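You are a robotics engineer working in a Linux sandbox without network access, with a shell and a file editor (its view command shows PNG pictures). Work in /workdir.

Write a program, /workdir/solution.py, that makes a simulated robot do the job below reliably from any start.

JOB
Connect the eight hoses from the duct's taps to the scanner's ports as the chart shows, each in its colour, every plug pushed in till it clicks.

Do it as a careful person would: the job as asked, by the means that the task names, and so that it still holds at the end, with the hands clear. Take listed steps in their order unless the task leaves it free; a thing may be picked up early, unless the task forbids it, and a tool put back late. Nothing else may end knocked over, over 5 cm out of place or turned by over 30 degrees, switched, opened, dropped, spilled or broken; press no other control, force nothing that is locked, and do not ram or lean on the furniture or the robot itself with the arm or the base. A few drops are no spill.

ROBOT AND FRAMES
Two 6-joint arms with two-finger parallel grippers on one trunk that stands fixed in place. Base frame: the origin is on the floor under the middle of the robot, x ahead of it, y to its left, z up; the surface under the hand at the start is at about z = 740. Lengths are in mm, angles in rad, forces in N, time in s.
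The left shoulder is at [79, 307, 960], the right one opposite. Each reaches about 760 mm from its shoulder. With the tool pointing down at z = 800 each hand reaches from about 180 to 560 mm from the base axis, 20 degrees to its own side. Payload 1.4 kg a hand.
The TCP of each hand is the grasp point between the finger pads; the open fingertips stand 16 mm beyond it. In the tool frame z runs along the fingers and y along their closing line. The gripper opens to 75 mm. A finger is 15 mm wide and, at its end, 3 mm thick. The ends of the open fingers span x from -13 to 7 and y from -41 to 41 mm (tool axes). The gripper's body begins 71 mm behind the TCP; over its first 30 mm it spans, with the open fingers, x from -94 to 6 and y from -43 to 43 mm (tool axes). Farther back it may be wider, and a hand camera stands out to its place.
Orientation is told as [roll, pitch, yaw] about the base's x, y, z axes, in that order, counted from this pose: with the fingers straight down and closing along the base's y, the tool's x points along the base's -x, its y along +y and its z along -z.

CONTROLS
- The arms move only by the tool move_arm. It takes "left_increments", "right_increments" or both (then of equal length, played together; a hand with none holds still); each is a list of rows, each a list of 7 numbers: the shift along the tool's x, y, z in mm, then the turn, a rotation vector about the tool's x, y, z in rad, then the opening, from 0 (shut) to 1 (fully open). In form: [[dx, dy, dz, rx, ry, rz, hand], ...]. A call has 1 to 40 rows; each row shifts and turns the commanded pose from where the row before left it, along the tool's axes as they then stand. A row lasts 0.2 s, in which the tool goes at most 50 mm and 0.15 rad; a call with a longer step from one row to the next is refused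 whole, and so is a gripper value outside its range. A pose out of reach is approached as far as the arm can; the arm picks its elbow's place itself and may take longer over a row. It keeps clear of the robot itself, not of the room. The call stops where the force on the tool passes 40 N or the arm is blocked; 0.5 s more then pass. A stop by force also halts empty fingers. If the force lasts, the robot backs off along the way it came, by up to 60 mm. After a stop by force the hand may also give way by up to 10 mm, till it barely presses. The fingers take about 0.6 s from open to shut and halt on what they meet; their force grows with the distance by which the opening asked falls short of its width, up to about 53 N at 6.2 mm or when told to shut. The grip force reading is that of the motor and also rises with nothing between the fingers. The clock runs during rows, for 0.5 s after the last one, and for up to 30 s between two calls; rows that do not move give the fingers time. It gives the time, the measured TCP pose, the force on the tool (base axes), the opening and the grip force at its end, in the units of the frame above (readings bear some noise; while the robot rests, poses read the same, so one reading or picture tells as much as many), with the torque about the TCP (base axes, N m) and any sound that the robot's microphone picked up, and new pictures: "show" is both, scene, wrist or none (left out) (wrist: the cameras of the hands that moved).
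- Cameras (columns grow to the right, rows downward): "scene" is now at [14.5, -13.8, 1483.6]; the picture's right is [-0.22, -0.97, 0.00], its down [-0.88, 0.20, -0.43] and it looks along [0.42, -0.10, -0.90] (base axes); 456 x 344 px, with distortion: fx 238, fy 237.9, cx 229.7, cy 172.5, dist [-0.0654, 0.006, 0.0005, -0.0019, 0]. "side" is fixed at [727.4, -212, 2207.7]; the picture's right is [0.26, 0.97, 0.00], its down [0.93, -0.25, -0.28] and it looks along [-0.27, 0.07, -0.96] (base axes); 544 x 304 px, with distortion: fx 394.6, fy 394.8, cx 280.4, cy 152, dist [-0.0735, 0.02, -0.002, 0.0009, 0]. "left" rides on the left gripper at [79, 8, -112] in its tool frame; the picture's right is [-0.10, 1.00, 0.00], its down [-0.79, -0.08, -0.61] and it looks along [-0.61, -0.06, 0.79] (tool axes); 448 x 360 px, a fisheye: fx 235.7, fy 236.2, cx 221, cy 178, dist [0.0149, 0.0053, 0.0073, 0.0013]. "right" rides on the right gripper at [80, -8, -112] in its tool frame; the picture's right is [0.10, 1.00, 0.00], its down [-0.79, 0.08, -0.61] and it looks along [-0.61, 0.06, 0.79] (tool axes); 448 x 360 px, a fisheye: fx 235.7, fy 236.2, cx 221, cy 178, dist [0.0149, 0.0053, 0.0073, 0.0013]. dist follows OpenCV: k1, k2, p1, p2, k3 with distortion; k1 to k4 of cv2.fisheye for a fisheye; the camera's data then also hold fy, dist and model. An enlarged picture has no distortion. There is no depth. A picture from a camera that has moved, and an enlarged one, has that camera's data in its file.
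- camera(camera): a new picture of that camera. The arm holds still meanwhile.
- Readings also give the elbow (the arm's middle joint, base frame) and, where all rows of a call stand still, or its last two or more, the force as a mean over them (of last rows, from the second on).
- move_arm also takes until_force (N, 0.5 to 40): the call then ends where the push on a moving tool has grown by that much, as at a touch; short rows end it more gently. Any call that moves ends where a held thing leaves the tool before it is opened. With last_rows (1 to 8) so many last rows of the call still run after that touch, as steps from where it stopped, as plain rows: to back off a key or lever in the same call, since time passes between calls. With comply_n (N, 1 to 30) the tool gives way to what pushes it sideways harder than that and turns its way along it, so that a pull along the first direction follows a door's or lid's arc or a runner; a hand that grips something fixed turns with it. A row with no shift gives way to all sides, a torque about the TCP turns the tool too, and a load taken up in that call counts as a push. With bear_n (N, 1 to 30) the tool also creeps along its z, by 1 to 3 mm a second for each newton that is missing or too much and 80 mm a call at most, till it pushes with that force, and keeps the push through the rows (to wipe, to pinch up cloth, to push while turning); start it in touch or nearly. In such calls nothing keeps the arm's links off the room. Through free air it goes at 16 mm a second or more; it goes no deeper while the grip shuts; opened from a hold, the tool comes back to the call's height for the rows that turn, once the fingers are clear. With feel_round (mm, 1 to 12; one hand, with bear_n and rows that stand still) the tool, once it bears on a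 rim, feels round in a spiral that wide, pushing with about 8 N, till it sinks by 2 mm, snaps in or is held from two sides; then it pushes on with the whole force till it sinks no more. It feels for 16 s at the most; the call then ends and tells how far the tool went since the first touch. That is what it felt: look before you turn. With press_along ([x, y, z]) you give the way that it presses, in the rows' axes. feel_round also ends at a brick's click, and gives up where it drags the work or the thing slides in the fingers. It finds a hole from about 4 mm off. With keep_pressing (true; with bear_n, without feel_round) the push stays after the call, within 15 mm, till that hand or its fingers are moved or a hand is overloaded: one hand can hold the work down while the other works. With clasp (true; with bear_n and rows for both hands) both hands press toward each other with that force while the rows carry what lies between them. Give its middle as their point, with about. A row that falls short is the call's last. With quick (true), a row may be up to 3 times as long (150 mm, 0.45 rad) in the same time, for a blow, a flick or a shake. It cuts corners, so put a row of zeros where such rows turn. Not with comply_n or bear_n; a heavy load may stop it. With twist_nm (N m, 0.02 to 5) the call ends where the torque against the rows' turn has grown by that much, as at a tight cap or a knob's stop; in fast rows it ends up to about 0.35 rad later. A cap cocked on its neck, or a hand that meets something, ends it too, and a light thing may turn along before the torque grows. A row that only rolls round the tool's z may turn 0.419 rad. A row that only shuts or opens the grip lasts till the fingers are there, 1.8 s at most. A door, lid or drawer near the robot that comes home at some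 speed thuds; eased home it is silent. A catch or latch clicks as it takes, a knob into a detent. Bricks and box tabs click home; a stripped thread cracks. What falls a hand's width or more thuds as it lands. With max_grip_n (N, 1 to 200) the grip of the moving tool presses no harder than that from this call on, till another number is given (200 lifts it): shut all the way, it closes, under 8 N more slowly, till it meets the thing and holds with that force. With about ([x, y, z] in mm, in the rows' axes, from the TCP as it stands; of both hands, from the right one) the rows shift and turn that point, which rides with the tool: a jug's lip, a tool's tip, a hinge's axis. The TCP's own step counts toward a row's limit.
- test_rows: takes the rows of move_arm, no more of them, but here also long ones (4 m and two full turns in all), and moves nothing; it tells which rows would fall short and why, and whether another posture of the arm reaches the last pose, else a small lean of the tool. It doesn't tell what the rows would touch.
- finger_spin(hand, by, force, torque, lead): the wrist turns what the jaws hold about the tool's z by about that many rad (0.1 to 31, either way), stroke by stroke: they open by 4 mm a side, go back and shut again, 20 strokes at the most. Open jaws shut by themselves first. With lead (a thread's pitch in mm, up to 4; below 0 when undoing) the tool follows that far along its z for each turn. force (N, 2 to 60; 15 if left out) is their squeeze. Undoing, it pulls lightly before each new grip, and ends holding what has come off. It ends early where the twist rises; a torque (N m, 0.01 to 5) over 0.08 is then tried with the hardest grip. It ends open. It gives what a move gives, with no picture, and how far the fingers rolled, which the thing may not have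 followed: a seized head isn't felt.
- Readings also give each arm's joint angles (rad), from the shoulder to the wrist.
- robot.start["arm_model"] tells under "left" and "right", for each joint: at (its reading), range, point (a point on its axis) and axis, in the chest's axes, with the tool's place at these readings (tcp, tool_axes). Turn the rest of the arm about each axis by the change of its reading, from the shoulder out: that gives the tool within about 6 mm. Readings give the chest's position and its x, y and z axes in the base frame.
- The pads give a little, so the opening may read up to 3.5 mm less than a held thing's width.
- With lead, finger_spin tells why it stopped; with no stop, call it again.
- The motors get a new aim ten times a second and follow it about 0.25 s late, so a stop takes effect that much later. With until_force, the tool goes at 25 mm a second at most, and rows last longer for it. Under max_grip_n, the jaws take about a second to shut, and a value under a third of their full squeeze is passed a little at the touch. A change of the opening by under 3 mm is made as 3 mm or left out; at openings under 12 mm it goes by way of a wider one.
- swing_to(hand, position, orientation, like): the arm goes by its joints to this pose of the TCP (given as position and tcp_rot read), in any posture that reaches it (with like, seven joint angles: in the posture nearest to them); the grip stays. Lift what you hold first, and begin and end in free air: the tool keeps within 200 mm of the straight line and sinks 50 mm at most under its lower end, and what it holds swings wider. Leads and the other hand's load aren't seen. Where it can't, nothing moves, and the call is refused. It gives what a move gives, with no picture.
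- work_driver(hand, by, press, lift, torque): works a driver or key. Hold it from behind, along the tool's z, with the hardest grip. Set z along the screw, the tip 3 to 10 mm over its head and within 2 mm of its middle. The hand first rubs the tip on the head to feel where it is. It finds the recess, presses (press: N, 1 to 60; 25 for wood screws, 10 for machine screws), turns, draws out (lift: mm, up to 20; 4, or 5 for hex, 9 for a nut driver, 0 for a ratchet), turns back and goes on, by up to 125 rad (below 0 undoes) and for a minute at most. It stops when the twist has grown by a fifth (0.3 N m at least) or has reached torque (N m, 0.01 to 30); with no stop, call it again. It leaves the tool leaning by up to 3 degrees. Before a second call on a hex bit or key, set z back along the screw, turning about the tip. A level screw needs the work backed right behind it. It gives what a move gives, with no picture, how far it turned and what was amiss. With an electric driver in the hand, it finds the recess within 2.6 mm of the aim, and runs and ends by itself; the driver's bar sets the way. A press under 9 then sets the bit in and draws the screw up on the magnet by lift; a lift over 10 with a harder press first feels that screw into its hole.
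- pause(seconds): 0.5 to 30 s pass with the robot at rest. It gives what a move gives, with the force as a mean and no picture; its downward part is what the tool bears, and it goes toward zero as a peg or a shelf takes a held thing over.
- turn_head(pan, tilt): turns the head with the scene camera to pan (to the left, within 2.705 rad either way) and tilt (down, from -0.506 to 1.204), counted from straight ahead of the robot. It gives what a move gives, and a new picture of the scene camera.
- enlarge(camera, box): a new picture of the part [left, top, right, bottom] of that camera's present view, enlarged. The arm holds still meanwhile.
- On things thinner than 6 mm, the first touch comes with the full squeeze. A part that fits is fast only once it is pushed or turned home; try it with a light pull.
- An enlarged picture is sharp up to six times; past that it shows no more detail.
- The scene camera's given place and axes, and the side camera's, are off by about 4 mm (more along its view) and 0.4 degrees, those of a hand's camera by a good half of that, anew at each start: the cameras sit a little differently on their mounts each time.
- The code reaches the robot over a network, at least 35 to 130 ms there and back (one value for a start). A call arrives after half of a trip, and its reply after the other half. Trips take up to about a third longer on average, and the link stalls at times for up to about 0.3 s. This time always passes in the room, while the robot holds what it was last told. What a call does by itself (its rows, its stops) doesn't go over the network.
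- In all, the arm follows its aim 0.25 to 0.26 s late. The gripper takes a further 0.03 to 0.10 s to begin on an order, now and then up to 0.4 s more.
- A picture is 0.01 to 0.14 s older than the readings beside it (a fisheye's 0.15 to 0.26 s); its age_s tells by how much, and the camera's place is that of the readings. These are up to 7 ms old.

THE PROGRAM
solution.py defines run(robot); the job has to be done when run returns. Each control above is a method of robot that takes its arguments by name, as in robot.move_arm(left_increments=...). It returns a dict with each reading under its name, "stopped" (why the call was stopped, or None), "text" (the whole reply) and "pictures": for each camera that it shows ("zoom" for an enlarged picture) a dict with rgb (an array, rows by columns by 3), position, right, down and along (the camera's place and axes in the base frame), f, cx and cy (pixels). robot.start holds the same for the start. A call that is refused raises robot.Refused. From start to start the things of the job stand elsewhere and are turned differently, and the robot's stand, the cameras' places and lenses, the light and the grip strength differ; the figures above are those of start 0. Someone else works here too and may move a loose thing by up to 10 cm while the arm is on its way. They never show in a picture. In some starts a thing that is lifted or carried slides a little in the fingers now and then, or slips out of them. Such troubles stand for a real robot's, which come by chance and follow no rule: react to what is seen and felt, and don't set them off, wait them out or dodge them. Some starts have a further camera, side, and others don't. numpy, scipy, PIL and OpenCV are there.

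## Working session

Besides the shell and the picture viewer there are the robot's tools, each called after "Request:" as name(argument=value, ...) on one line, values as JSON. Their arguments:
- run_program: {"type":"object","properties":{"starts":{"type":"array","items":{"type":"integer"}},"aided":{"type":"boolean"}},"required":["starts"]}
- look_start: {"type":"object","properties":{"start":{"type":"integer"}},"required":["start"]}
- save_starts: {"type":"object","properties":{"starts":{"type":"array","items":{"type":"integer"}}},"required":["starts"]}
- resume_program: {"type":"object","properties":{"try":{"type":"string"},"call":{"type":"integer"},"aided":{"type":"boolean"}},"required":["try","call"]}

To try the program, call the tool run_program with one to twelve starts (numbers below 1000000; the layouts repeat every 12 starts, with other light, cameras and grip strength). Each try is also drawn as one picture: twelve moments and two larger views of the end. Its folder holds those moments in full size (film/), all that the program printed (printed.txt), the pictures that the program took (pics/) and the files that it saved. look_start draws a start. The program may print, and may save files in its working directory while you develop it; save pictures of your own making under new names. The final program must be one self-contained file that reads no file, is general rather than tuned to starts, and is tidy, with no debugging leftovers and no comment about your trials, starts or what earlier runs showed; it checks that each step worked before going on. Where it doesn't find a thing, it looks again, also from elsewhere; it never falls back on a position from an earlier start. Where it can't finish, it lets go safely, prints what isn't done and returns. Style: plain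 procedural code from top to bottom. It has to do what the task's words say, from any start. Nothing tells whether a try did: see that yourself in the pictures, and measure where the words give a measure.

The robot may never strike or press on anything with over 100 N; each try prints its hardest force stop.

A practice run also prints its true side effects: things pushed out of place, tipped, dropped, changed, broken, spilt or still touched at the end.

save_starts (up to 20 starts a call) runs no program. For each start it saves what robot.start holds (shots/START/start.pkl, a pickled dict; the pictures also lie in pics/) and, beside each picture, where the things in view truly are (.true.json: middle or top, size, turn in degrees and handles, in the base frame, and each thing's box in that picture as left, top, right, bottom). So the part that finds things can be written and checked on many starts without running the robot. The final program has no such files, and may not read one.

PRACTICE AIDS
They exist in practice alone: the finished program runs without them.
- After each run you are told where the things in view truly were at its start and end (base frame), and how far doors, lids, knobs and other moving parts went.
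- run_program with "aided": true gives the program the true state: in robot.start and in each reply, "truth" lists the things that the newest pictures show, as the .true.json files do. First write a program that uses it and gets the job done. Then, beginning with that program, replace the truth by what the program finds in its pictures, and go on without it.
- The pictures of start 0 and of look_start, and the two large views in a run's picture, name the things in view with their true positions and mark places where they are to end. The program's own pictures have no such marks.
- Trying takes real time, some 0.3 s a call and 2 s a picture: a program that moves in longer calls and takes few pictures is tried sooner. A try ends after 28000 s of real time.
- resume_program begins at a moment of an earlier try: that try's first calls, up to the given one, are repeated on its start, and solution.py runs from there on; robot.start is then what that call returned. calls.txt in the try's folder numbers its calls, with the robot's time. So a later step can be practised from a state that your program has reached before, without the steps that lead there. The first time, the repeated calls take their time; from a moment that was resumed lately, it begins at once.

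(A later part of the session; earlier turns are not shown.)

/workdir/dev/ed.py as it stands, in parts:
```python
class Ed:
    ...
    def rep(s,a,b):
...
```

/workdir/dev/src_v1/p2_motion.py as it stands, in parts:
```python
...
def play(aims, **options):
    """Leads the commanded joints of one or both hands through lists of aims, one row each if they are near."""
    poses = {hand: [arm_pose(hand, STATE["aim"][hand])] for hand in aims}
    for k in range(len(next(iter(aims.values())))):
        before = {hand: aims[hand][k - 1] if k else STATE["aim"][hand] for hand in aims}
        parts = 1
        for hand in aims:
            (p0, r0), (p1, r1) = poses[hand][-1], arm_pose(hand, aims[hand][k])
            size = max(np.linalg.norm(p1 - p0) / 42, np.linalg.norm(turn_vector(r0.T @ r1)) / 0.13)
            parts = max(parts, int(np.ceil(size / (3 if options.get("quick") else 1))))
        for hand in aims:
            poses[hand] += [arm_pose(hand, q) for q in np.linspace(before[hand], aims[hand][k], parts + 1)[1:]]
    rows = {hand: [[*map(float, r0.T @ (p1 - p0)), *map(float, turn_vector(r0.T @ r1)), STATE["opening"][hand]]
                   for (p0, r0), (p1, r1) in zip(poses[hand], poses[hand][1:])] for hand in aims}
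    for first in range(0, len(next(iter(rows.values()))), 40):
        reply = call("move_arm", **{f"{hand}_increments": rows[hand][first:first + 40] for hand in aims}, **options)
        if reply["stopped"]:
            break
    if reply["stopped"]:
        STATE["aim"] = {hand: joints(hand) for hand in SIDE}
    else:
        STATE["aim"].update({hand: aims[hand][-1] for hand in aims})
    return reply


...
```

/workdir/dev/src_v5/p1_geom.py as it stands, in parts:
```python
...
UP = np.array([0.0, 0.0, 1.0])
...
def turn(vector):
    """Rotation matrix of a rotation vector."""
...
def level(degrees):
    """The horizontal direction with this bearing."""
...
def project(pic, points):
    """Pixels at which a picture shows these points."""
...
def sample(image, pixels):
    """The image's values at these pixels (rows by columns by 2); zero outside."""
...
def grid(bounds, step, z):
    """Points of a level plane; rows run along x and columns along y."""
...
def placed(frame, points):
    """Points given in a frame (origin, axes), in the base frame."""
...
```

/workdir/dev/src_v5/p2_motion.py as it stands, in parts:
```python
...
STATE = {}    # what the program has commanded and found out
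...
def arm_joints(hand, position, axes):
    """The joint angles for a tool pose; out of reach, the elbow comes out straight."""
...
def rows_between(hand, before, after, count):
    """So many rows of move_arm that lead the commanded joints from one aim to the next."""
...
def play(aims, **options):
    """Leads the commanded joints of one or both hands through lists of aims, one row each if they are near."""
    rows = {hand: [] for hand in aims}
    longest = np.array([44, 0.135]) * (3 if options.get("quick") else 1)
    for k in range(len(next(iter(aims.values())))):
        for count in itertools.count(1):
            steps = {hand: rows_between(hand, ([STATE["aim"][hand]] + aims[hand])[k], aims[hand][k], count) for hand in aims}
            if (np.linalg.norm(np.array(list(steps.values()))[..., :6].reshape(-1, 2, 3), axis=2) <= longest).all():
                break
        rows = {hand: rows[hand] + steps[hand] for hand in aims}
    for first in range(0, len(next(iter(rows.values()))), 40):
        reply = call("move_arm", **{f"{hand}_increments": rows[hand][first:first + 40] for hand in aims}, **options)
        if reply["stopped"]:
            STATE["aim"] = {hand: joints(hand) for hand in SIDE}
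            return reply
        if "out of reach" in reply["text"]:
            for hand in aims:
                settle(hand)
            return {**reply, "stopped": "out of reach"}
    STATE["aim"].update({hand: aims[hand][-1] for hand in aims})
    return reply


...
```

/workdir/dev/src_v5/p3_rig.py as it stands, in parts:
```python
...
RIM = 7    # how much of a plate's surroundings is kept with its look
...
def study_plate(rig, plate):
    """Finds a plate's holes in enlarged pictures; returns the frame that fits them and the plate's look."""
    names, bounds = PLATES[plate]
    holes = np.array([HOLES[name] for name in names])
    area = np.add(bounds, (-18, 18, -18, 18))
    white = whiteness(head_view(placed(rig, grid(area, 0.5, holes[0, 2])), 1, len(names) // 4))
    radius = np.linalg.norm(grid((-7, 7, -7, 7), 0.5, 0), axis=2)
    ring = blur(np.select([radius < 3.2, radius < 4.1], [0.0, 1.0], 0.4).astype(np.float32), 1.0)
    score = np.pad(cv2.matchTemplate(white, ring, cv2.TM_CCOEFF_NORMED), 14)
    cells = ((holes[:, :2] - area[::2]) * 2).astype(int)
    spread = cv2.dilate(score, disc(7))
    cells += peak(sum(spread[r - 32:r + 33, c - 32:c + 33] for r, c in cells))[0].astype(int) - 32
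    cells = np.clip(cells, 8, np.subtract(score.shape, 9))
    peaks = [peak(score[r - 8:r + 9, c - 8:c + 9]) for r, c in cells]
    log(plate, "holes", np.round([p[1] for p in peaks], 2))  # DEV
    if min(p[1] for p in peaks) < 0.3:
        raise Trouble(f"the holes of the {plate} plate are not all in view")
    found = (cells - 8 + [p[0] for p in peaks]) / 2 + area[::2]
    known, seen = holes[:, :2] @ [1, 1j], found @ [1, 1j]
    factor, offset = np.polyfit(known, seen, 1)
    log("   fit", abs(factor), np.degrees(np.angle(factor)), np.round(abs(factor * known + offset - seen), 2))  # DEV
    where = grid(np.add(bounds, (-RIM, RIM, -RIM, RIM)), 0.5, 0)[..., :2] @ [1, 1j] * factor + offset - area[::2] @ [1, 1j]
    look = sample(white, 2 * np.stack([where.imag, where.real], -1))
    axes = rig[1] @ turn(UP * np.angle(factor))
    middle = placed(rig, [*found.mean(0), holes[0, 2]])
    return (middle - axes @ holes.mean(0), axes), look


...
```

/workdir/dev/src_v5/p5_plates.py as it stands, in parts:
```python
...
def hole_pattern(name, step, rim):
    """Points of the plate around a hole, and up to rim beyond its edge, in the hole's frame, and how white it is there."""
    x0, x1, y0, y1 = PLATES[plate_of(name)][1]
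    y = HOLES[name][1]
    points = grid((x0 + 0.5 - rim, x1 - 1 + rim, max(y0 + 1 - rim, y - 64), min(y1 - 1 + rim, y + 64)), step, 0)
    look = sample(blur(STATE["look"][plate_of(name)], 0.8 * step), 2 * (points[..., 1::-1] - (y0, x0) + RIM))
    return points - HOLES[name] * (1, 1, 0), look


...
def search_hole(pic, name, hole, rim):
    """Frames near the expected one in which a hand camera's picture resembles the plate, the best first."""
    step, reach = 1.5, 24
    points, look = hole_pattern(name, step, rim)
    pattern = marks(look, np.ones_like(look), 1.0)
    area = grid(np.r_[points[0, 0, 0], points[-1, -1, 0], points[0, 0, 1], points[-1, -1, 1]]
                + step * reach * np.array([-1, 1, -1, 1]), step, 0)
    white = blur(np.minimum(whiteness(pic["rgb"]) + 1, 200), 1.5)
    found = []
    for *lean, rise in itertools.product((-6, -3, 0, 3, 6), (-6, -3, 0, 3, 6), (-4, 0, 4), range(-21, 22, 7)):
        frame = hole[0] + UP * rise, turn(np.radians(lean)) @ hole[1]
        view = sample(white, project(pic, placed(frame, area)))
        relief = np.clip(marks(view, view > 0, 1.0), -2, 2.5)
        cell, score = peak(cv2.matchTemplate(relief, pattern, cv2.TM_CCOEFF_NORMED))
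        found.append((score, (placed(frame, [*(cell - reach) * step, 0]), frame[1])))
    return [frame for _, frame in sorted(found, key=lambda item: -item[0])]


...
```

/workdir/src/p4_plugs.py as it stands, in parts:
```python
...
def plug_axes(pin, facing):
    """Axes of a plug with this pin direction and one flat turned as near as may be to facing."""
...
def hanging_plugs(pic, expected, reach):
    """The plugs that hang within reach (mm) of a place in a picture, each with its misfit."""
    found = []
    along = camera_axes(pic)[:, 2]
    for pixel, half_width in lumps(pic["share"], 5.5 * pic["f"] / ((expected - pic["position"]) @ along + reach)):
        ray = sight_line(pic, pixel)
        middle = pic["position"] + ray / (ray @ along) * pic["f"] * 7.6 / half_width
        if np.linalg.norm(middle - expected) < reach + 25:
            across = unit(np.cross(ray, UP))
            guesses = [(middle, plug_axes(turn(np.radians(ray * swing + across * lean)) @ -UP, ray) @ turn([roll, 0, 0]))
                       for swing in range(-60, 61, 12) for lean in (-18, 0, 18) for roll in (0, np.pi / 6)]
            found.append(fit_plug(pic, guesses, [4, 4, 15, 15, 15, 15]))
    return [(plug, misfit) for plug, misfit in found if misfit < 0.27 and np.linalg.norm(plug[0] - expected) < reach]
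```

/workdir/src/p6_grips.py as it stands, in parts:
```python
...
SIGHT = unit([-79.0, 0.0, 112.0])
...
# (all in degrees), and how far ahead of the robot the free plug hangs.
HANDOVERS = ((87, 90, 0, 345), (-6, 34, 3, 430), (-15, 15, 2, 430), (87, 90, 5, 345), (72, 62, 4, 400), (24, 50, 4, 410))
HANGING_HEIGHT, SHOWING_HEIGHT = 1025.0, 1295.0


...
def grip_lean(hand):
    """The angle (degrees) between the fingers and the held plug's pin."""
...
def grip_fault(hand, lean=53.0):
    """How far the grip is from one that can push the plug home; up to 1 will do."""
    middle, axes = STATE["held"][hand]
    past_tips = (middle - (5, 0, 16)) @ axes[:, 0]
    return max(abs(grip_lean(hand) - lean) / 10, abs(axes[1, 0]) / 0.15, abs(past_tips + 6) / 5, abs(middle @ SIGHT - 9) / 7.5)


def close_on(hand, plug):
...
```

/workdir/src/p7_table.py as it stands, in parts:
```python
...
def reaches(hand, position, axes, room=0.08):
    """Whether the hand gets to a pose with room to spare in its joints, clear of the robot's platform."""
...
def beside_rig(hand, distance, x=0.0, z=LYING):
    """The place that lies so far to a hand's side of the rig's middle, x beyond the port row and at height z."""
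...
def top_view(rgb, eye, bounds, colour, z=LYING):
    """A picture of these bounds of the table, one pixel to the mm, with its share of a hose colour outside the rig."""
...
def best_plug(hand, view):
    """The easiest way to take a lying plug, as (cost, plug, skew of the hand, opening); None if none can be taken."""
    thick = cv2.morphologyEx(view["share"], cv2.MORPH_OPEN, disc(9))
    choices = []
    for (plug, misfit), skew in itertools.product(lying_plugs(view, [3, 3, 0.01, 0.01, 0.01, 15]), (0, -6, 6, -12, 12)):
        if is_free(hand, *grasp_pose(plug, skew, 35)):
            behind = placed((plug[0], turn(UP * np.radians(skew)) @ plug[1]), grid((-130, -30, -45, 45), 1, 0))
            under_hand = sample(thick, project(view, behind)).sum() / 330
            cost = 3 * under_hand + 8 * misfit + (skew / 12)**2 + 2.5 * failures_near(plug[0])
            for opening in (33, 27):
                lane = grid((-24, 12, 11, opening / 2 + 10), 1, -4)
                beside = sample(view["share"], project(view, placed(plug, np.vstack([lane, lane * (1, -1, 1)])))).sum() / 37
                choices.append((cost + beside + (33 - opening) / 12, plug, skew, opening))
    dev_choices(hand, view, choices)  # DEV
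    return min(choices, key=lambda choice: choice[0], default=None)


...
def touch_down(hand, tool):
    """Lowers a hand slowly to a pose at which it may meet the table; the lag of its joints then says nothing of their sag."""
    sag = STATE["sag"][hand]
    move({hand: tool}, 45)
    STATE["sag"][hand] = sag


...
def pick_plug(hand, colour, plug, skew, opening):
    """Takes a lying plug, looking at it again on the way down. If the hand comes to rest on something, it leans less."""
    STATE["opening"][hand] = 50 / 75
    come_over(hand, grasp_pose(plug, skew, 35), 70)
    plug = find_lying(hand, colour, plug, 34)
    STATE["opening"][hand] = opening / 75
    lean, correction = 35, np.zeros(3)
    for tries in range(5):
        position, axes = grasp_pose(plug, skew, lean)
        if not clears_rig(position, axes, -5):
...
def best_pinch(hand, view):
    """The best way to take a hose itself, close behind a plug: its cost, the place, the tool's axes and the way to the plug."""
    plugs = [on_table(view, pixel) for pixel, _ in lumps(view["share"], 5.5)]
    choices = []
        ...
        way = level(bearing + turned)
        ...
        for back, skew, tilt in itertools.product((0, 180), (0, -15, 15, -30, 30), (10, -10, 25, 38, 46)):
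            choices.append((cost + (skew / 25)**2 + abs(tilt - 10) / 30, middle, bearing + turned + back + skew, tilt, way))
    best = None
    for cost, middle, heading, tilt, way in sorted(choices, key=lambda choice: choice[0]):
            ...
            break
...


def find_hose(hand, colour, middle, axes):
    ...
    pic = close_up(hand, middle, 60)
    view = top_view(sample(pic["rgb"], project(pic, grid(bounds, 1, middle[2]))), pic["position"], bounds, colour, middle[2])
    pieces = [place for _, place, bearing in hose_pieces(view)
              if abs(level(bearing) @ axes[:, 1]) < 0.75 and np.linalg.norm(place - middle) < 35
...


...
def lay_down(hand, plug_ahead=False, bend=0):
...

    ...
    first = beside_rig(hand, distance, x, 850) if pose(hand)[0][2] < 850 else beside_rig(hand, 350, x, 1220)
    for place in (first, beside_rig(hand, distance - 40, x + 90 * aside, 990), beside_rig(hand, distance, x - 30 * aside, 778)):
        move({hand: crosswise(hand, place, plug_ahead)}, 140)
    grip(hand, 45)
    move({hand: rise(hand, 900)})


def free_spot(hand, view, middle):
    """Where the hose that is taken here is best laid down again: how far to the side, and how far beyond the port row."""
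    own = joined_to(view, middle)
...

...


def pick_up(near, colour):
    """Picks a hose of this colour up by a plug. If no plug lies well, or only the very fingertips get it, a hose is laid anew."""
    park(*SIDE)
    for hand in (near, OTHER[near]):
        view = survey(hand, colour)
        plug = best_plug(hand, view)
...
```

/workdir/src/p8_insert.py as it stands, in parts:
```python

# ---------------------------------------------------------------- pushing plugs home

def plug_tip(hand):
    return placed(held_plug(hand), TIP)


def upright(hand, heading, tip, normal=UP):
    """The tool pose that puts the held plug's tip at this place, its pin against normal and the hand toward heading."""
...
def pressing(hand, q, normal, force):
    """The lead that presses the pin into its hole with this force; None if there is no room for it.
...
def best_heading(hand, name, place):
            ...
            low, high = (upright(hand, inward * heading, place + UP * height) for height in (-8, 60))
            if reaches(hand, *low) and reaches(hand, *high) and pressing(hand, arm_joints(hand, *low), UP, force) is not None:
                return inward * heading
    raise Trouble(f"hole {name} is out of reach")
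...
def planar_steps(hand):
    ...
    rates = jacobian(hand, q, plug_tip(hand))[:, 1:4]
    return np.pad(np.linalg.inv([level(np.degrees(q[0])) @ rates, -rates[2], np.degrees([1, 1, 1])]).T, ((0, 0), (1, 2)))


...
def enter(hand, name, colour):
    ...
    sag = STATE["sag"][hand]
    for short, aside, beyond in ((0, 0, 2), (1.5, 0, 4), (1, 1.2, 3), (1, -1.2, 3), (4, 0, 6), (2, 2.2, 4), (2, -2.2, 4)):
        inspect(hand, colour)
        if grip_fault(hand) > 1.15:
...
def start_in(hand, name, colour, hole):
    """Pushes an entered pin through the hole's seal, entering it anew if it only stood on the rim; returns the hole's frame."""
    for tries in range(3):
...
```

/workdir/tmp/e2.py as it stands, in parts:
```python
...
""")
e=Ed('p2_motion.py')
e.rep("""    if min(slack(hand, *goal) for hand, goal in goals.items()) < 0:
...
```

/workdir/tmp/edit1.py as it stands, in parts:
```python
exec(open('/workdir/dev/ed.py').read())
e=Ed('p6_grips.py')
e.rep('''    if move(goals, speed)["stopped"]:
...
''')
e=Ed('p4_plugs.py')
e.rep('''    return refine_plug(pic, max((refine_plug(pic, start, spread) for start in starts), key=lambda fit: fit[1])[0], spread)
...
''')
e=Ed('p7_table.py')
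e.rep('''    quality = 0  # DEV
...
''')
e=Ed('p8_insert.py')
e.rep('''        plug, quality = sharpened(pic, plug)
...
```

```bash
cd /workdir; cat > tmp/edit2.py <<'E'
exec(open('/workdir/dev/ed.py').read())
e=Ed('p2_motion.py')
e.rep('''        for count in itertools.count(1):
            steps = {hand: rows_between(hand, ([STATE["aim"][hand]] + aims[hand])[k], aims[hand][k], count) for hand in aims}
''','''        before = {hand: aims[hand][k - 1] if k else STATE["aim"][hand] for hand in aims}
        for count in itertools.count(1):
            steps = {hand: rows_between(hand, before[hand], aims[hand][k], count) for hand in aims}
''')
e=Ed('p3_rig.py')
e.rep('''    where = grid(np.add(bounds, (-RIM, RIM, -RIM, RIM)), 0.5, 0)[..., :2] @ [1, 1j] * factor + offset - area[::2] @ [1, 1j]
''','''    kept = grid(np.add(bounds, (-RIM, RIM, -RIM, RIM)), 0.5, 0)[..., :2] @ [1, 1j]
    where = kept * factor + offset - area[::2] @ [1, 1j]
''')
e=Ed('p4_plugs.py')
e.rep('''            guesses = [(middle, plug_axes(turn(np.radians(ray * swing + across * lean)) @ -UP, ray) @ turn([roll, 0, 0]))
                       for swing in range(-60, 61, 12) for lean in (-18, 0, 18) for roll in (0, np.pi / 6)]
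''','''            pins = [turn(np.radians(ray * slant + across * lean)) @ -UP
                    for slant in range(-60, 61, 12) for lean in (-18, 0, 18)]
            guesses = [(middle, plug_axes(pin, ray) @ turn([roll, 0, 0])) for pin in pins for roll in (0, np.pi / 6)]
''')
e=Ed('p5_plates.py')
e.rep('"""Points of the plate around a hole, and up to rim beyond its edge, in the hole\'s frame, and how white it is there."""',
      '"""Points of the plate round a hole (in its frame, up to rim beyond the plate\'s edge) and how white they are."""')
e.rep('for *lean, rise in','for *lean, higher in'); e.rep('hole[0] + UP * rise,','hole[0] + UP * higher,')
e=Ed('p6_grips.py')
e.rep('''HANDOVERS = ((87, 90, 0, 345), (-6, 34, 3, 430), (-15, 15, 2, 430), (87, 90, 5, 345), (72, 62, 4, 400), (24, 50, 4, 410))
''','''HANDOVERS = ((87, 90, 0, 345), (-6, 34, 3, 430), (-15, 15, 2, 430),
             (87, 90, 5, 345), (72, 62, 4, 400), (24, 50, 4, 410))
''')
e.rep('''    return max(abs(grip_lean(hand) - lean) / 10, abs(axes[1, 0]) / 0.15, abs(past_tips + 6) / 5, abs(middle @ SIGHT - 9) / 7.5)
''','''    return max(abs(grip_lean(hand) - lean) / 10, abs(axes[1, 0]) / 0.15,
               abs(past_tips + 6) / 5, abs(middle @ SIGHT - 9) / 7.5)
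''')
e=Ed('p7_table.py')
e.rep('''                beside = sample(view["share"], project(view, placed(plug, np.vstack([lane, lane * (1, -1, 1)])))).sum() / 37
''','''                lanes = placed(plug, np.vstack([lane, lane * (1, -1, 1)]))
                beside = sample(view["share"], project(view, lanes)).sum() / 37
''')
e.rep('"""Lowers a hand slowly to a pose at which it may meet the table; the lag of its joints then says nothing of their sag."""',
      '"""Moves a hand slowly to a pose at which it may touch something; its lag then says nothing of the joints\' sag."""')
e.rep('"""Takes a lying plug, looking at it again on the way down. If the hand comes to rest on something, it leans less."""',
      '"""Takes a lying plug, looking at it again on the way down. A hand that comes to rest on something leans less."""')
e.rep('"""The best way to take a hose itself, close behind a plug: its cost, the place, the tool\'s axes and the way to the plug."""',
      '"""The best way to take a hose itself, close behind a plug, as (cost, place, tool axes, way to the plug)."""')
e.rep('''            choices.append((cost + (skew / 25)**2 + abs(tilt - 10) / 30, middle, bearing + turned + back + skew, tilt, way))
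''','''            heading = bearing + turned + back + skew
            choices.append((cost + (skew / 25)**2 + abs(tilt - 10) / 30, middle, heading, tilt, way))
''')
e.rep('''    view = top_view(sample(pic["rgb"], project(pic, grid(bounds, 1, middle[2]))), pic["position"], bounds, colour, middle[2])
''','''    rgb = sample(pic["rgb"], project(pic, grid(bounds, 1, middle[2])))
    view = top_view(rgb, pic["position"], bounds, colour, middle[2])
''')
e.rep('''    for place in (first, beside_rig(hand, distance - 40, x + 90 * aside, 990), beside_rig(hand, distance, x - 30 * aside, 778)):
''','''    for place in (first, beside_rig(hand, distance - 40, x + 90 * aside, 990),
                  beside_rig(hand, distance, x - 30 * aside, 778)):
''')
e.rep('"""Where the hose that is taken here is best laid down again: how far to the side, and how far beyond the port row."""',
      '"""Where the hose that is taken here is best laid down again: how far aside and how far beyond the port row."""')
e.rep('"""Picks a hose of this colour up by a plug. If no plug lies well, or only the very fingertips get it, a hose is laid anew."""',
      '''"""Picks a hose of this colour up by a plug.

    If no plug lies well, or only the very fingertips get it, a hose is laid anew instead.
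    """''')
e=Ed('p8_insert.py')
e.rep('''            if reaches(hand, *low) and reaches(hand, *high) and pressing(hand, arm_joints(hand, *low), UP, force) is not None:
''','''            if (reaches(hand, *low) and reaches(hand, *high)
                    and pressing(hand, arm_joints(hand, *low), UP, force) is not None):
''')
e.rep('''    return np.pad(np.linalg.inv([level(np.degrees(q[0])) @ rates, -rates[2], np.degrees([1, 1, 1])]).T, ((0, 0), (1, 2)))
''','''    steps = np.linalg.inv([level(np.degrees(q[0])) @ rates, -rates[2], np.degrees([1, 1, 1])]).T
    return np.pad(steps, ((0, 0), (1, 2)))
''')
e.rep('''    for short, aside, beyond in ((0, 0, 2), (1.5, 0, 4), (1, 1.2, 3), (1, -1.2, 3), (4, 0, 6), (2, 2.2, 4), (2, -2.2, 4)):
''','''    for short, aside, beyond in ENTRIES:
''')
e.rep('''# ---------------------------------------------------------------- pushing plugs home

''','''# ---------------------------------------------------------------- pushing plugs home

# Ways to enter a hole: how far short and left of it the tip is set down, and how far beyond it the tip may slide.
ENTRIES = ((0, 0, 2), (1.5, 0, 4), (1, 1.2, 3), (1, -1.2, 3), (4, 0, 6), (2, 2.2, 4), (2, -2.2, 4))


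''')
e.rep('"""Pushes an entered pin through the hole\'s seal, entering it anew if it only stood on the rim; returns the hole\'s frame."""',
      '"""Pushes an entered pin through the hole\'s seal, entering anew if it stood on the rim; returns the hole\'s frame."""')
E
python3 tmp/edit2.py; python3 dev/build.py -final; python3 dev/lint.py | grep -v shadows; diff -r dev/src_v5 src | grep '^[<>]' | cut -c1-150 | head -120
```

```text
1865 lines
unused globals ['run']
>         before = {hand: aims[hand][k - 1] if k else STATE["aim"][hand] for hand in aims}
<             steps = {hand: rows_between(hand, ([STATE["aim"][hand]] + aims[hand])[k], aims[hand][k], count) for hand in aims}
>             steps = {hand: rows_between(hand, before[hand], aims[hand][k], count) for hand in aims}
<     where = grid(np.add(bounds, (-RIM, RIM, -RIM, RIM)), 0.5, 0)[..., :2] @ [1, 1j] * factor + offset - area[::2] @ [1, 1j]
>     kept = grid(np.add(bounds, (-RIM, RIM, -RIM, RIM)), 0.5, 0)[..., :2] @ [1, 1j]
>     where = kept * factor + offset - area[::2] @ [1, 1j]
<     return refine_plug(pic, max((refine_plug(pic, start, spread) for start in starts), key=lambda fit: fit[1])[0], spread)
>     best, _ = max((refine_plug(pic, start, spread) for start in starts), key=lambda fit: fit[1])
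>     return refine_plug(pic, best, spread)[0]
<             guesses = [(middle, plug_axes(turn(np.radians(ray * swing + across * lean)) @ -UP, ray) @ turn([roll, 0, 0]))
<                        for swing in range(-60, 61, 12) for lean in (-18, 0, 18) for roll in (0, np.pi / 6)]
>             pins = [turn(np.radians(ray * slant + across * lean)) @ -UP
>                     for slant in range(-60, 61, 12) for lean in (-18, 0, 18)]
>             guesses = [(middle, plug_axes(pin, ray) @ turn([roll, 0, 0])) for pin in pins for roll in (0, np.pi / 6)]
<     """Points of the plate around a hole, and up to rim beyond its edge, in the hole's frame, and how white it is there."""
>     """Points of the plate round a hole (in its frame, up to rim beyond the plate's edge) and how white they are."""
<     for *lean, rise in itertools.product((-6, -3, 0, 3, 6), (-6, -3, 0, 3, 6), (-4, 0, 4), range(-21, 22, 7)):
<         frame = hole[0] + UP * rise, turn(np.radians(lean)) @ hole[1]
>     for *lean, higher in itertools.product((-6, -3, 0, 3, 6), (-6, -3, 0, 3, 6), (-4, 0, 4), range(-21, 22, 7)):
>         frame = hole[0] + UP * higher, turn(np.radians(lean)) @ hole[1]
< HANDOVERS = ((87, 90, 0, 345), (-6, 34, 3, 430), (-15, 15, 2, 430), (87, 90, 5, 345), (72, 62, 4, 400), (24, 50, 4, 410))
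> HANDOVERS = ((87, 90, 0, 345), (-6, 34, 3, 430), (-15, 15, 2, 430),
>              (87, 90, 5, 345), (72, 62, 4, 400), (24, 50, 4, 410))
<     if move(goals, speed)["stopped"]:
<         raise Trouble("an arm was held up")
>     stopped = move(goals, speed)["stopped"]
>     if stopped:
>         raise Trouble("an arm was held up")
<         plug, quality = sharpened(pic, plug, (-7, -3.5, 0, 3.5, 7), (-12, 0, 12))
<         dev_plug("held", hand, pic, plug, misfit, quality)  # DEV
>         plug = sharpened(pic, plug, (-7, -3.5, 0, 3.5, 7), (-12, 0, 12))
>         dev_plug("held", hand, pic, plug, misfit, 0)  # DEV
<     return max(abs(grip_lean(hand) - lean) / 10, abs(axes[1, 0]) / 0.15, abs(past_tips + 6) / 5, abs(middle @ SIGHT - 9) / 7.5)
>     return max(abs(grip_lean(hand) - lean) / 10, abs(axes[1, 0]) / 0.15,
>                abs(past_tips + 6) / 5, abs(middle @ SIGHT - 9) / 7.5)
<     plug, misfit = min(found, key=lambda fit: fit[1] + np.linalg.norm(fit[0][0] - expected) / 2000)
<     quality = 0  # DEV
>     plug, _ = min(found, key=lambda fit: fit[1] + np.linalg.norm(fit[0][0] - expected) / 2000)
<         plug, quality = sharpened(pic, plug, leans=(-8, 8))
<     dev_plug("hanging", hand, pic, plug, misfit, quality)  # DEV
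>         plug = sharpened(pic, plug, leans=(-8, 8))
>     dev_plug("hanging", hand, pic, plug, _, 0)  # DEV
<                 beside = sample(view["share"], project(view, placed(plug, np.vstack([lane, lane * (1, -1, 1)])))).sum() / 37
>                 lanes = placed(plug, np.vstack([lane, lane * (1, -1, 1)]))
>                 beside = sample(view["share"], project(view, lanes)).sum() / 37
<     quality = 0  # DEV
<         plug, quality = sharpened(pic, plug)
<     dev_plug("lying", hand, pic, plug, 0, quality)  # DEV
>         plug = sharpened(pic, plug)
>     dev_plug("lying", hand, pic, plug, 0, 0)  # DEV
<     """Lowers a hand slowly to a pose at which it may meet the table; the lag of its joints then says nothing of their sag."""
>     """Moves a hand slowly to a pose at which it may touch something; its lag then says nothing of the joints' sag."""
<     """Takes a lying plug, looking at it again on the way down. If the hand comes to rest on something, it leans less."""
>     """Takes a lying plug, looking at it again on the way down. A hand that comes to rest on something leans less."""
<     """The best way to take a hose itself, close behind a plug: its cost, the place, the tool's axes and the way to the plug."""
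>     """The best way to take a hose itself, close behind a plug, as (cost, place, tool axes, way to the plug)."""
<             choices.append((cost + (skew / 25)**2 + abs(tilt - 10) / 30, middle, bearing + turned + back + skew, tilt, way))
>             heading = bearing + turned + back + skew
>             choices.append((cost + (skew / 25)**2 + abs(tilt - 10) / 30, middle, heading, tilt, way))
<     view = top_view(sample(pic["rgb"], project(pic, grid(bounds, 1, middle[2]))), pic["position"], bounds, colour, middle[2])
>     rgb = sample(pic["rgb"], project(pic, grid(bounds, 1, middle[2])))
>     view = top_view(rgb, pic["position"], bounds, colour, middle[2])
<     label = labels[tuple(np.round(project(view, middle)).astype(int)[::-1])]
<     return ((labels == label) & (labels > 0)).astype(np.float32)
>     cell = np.clip(np.round(project(view, middle)).astype(int)[::-1], 0, np.subtract(labels.shape, 1))
>     return ((labels == labels[tuple(cell)]) & (labels > 0)).astype(np.float32)
<     for place in (first, beside_rig(hand, distance - 40, x + 90 * aside, 990), beside_rig(hand, distance, x - 30 * aside, 778)):
>     for place in (first, beside_rig(hand, distance - 40, x + 90 * aside, 990),
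>                   beside_rig(hand, distance, x - 30 * aside, 778)):
<     """Where the hose that is taken here is best laid down again: how far to the side, and how far beyond the port row."""
>     """Where the hose that is taken here is best laid down again: how far aside and how far beyond the port row."""
<     """Picks a hose of this colour up by a plug. If no plug lies well, or only the very fingertips get it, a hose is laid anew."""
>     """Picks a hose of this colour up by a plug.
> 
>     If no plug lies well, or only the very fingertips get it, a hose is laid anew instead.
>     """
> # Ways to enter a hole: how far short and left of it the tip is set down, and how far beyond it the tip may slide.
> ENTRIES = ((0, 0, 2), (1.5, 0, 4), (1, 1.2, 3), (1, -1.2, 3), (4, 0, 6), (2, 2.2, 4), (2, -2.2, 4))
> 
> 
<             if reaches(hand, *low) and reaches(hand, *high) and pressing(hand, arm_joints(hand, *low), UP, force) is not None:
>             if (reaches(hand, *low) and reaches(hand, *high)
>                     and pressing(hand, arm_joints(hand, *low), UP, force) is not None):
<     return np.pad(np.linalg.inv([level(np.degrees(q[0])) @ rates, -rates[2], np.degrees([1, 1, 1])]).T, ((0, 0), (1, 2)))
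>     steps = np.linalg.inv([level(np.degrees(q[0])) @ rates, -rates[2], np.degrees([1, 1, 1])]).T
>     return np.pad(steps, ((0, 0), (1, 2)))
<     for short, aside, beyond in ((0, 0, 2), (1.5, 0, 4), (1, 1.2, 3), (1, -1.2, 3), (4, 0, 6), (2, 2.2, 4), (2, -2.2, 4)):
>     for short, aside, beyond in ENTRIES:
<     """Pushes an entered pin through the hole's seal, entering it anew if it only stood on the rim; returns the hole's frame."""
>     """Pushes an entered pin through the hole's seal, entering anew if it stood on the rim; returns the hole's frame."""
<         plug, quality = sharpened(pic, plug)
<         dev_plug("standing", hand, pic, plug, misfit, quality)  # DEV
>         plug = sharpened(pic, plug)
>         dev_plug("standing", hand, pic, plug, misfit, 0)  # DEV
```

```bash
cd /workdir; cp -r src dev/src_v6; cp solution.py dev/final_v6.py; md5sum solution.py
```

```text
2cf70bde6fc77c4d935845f60c382220  solution.py
```

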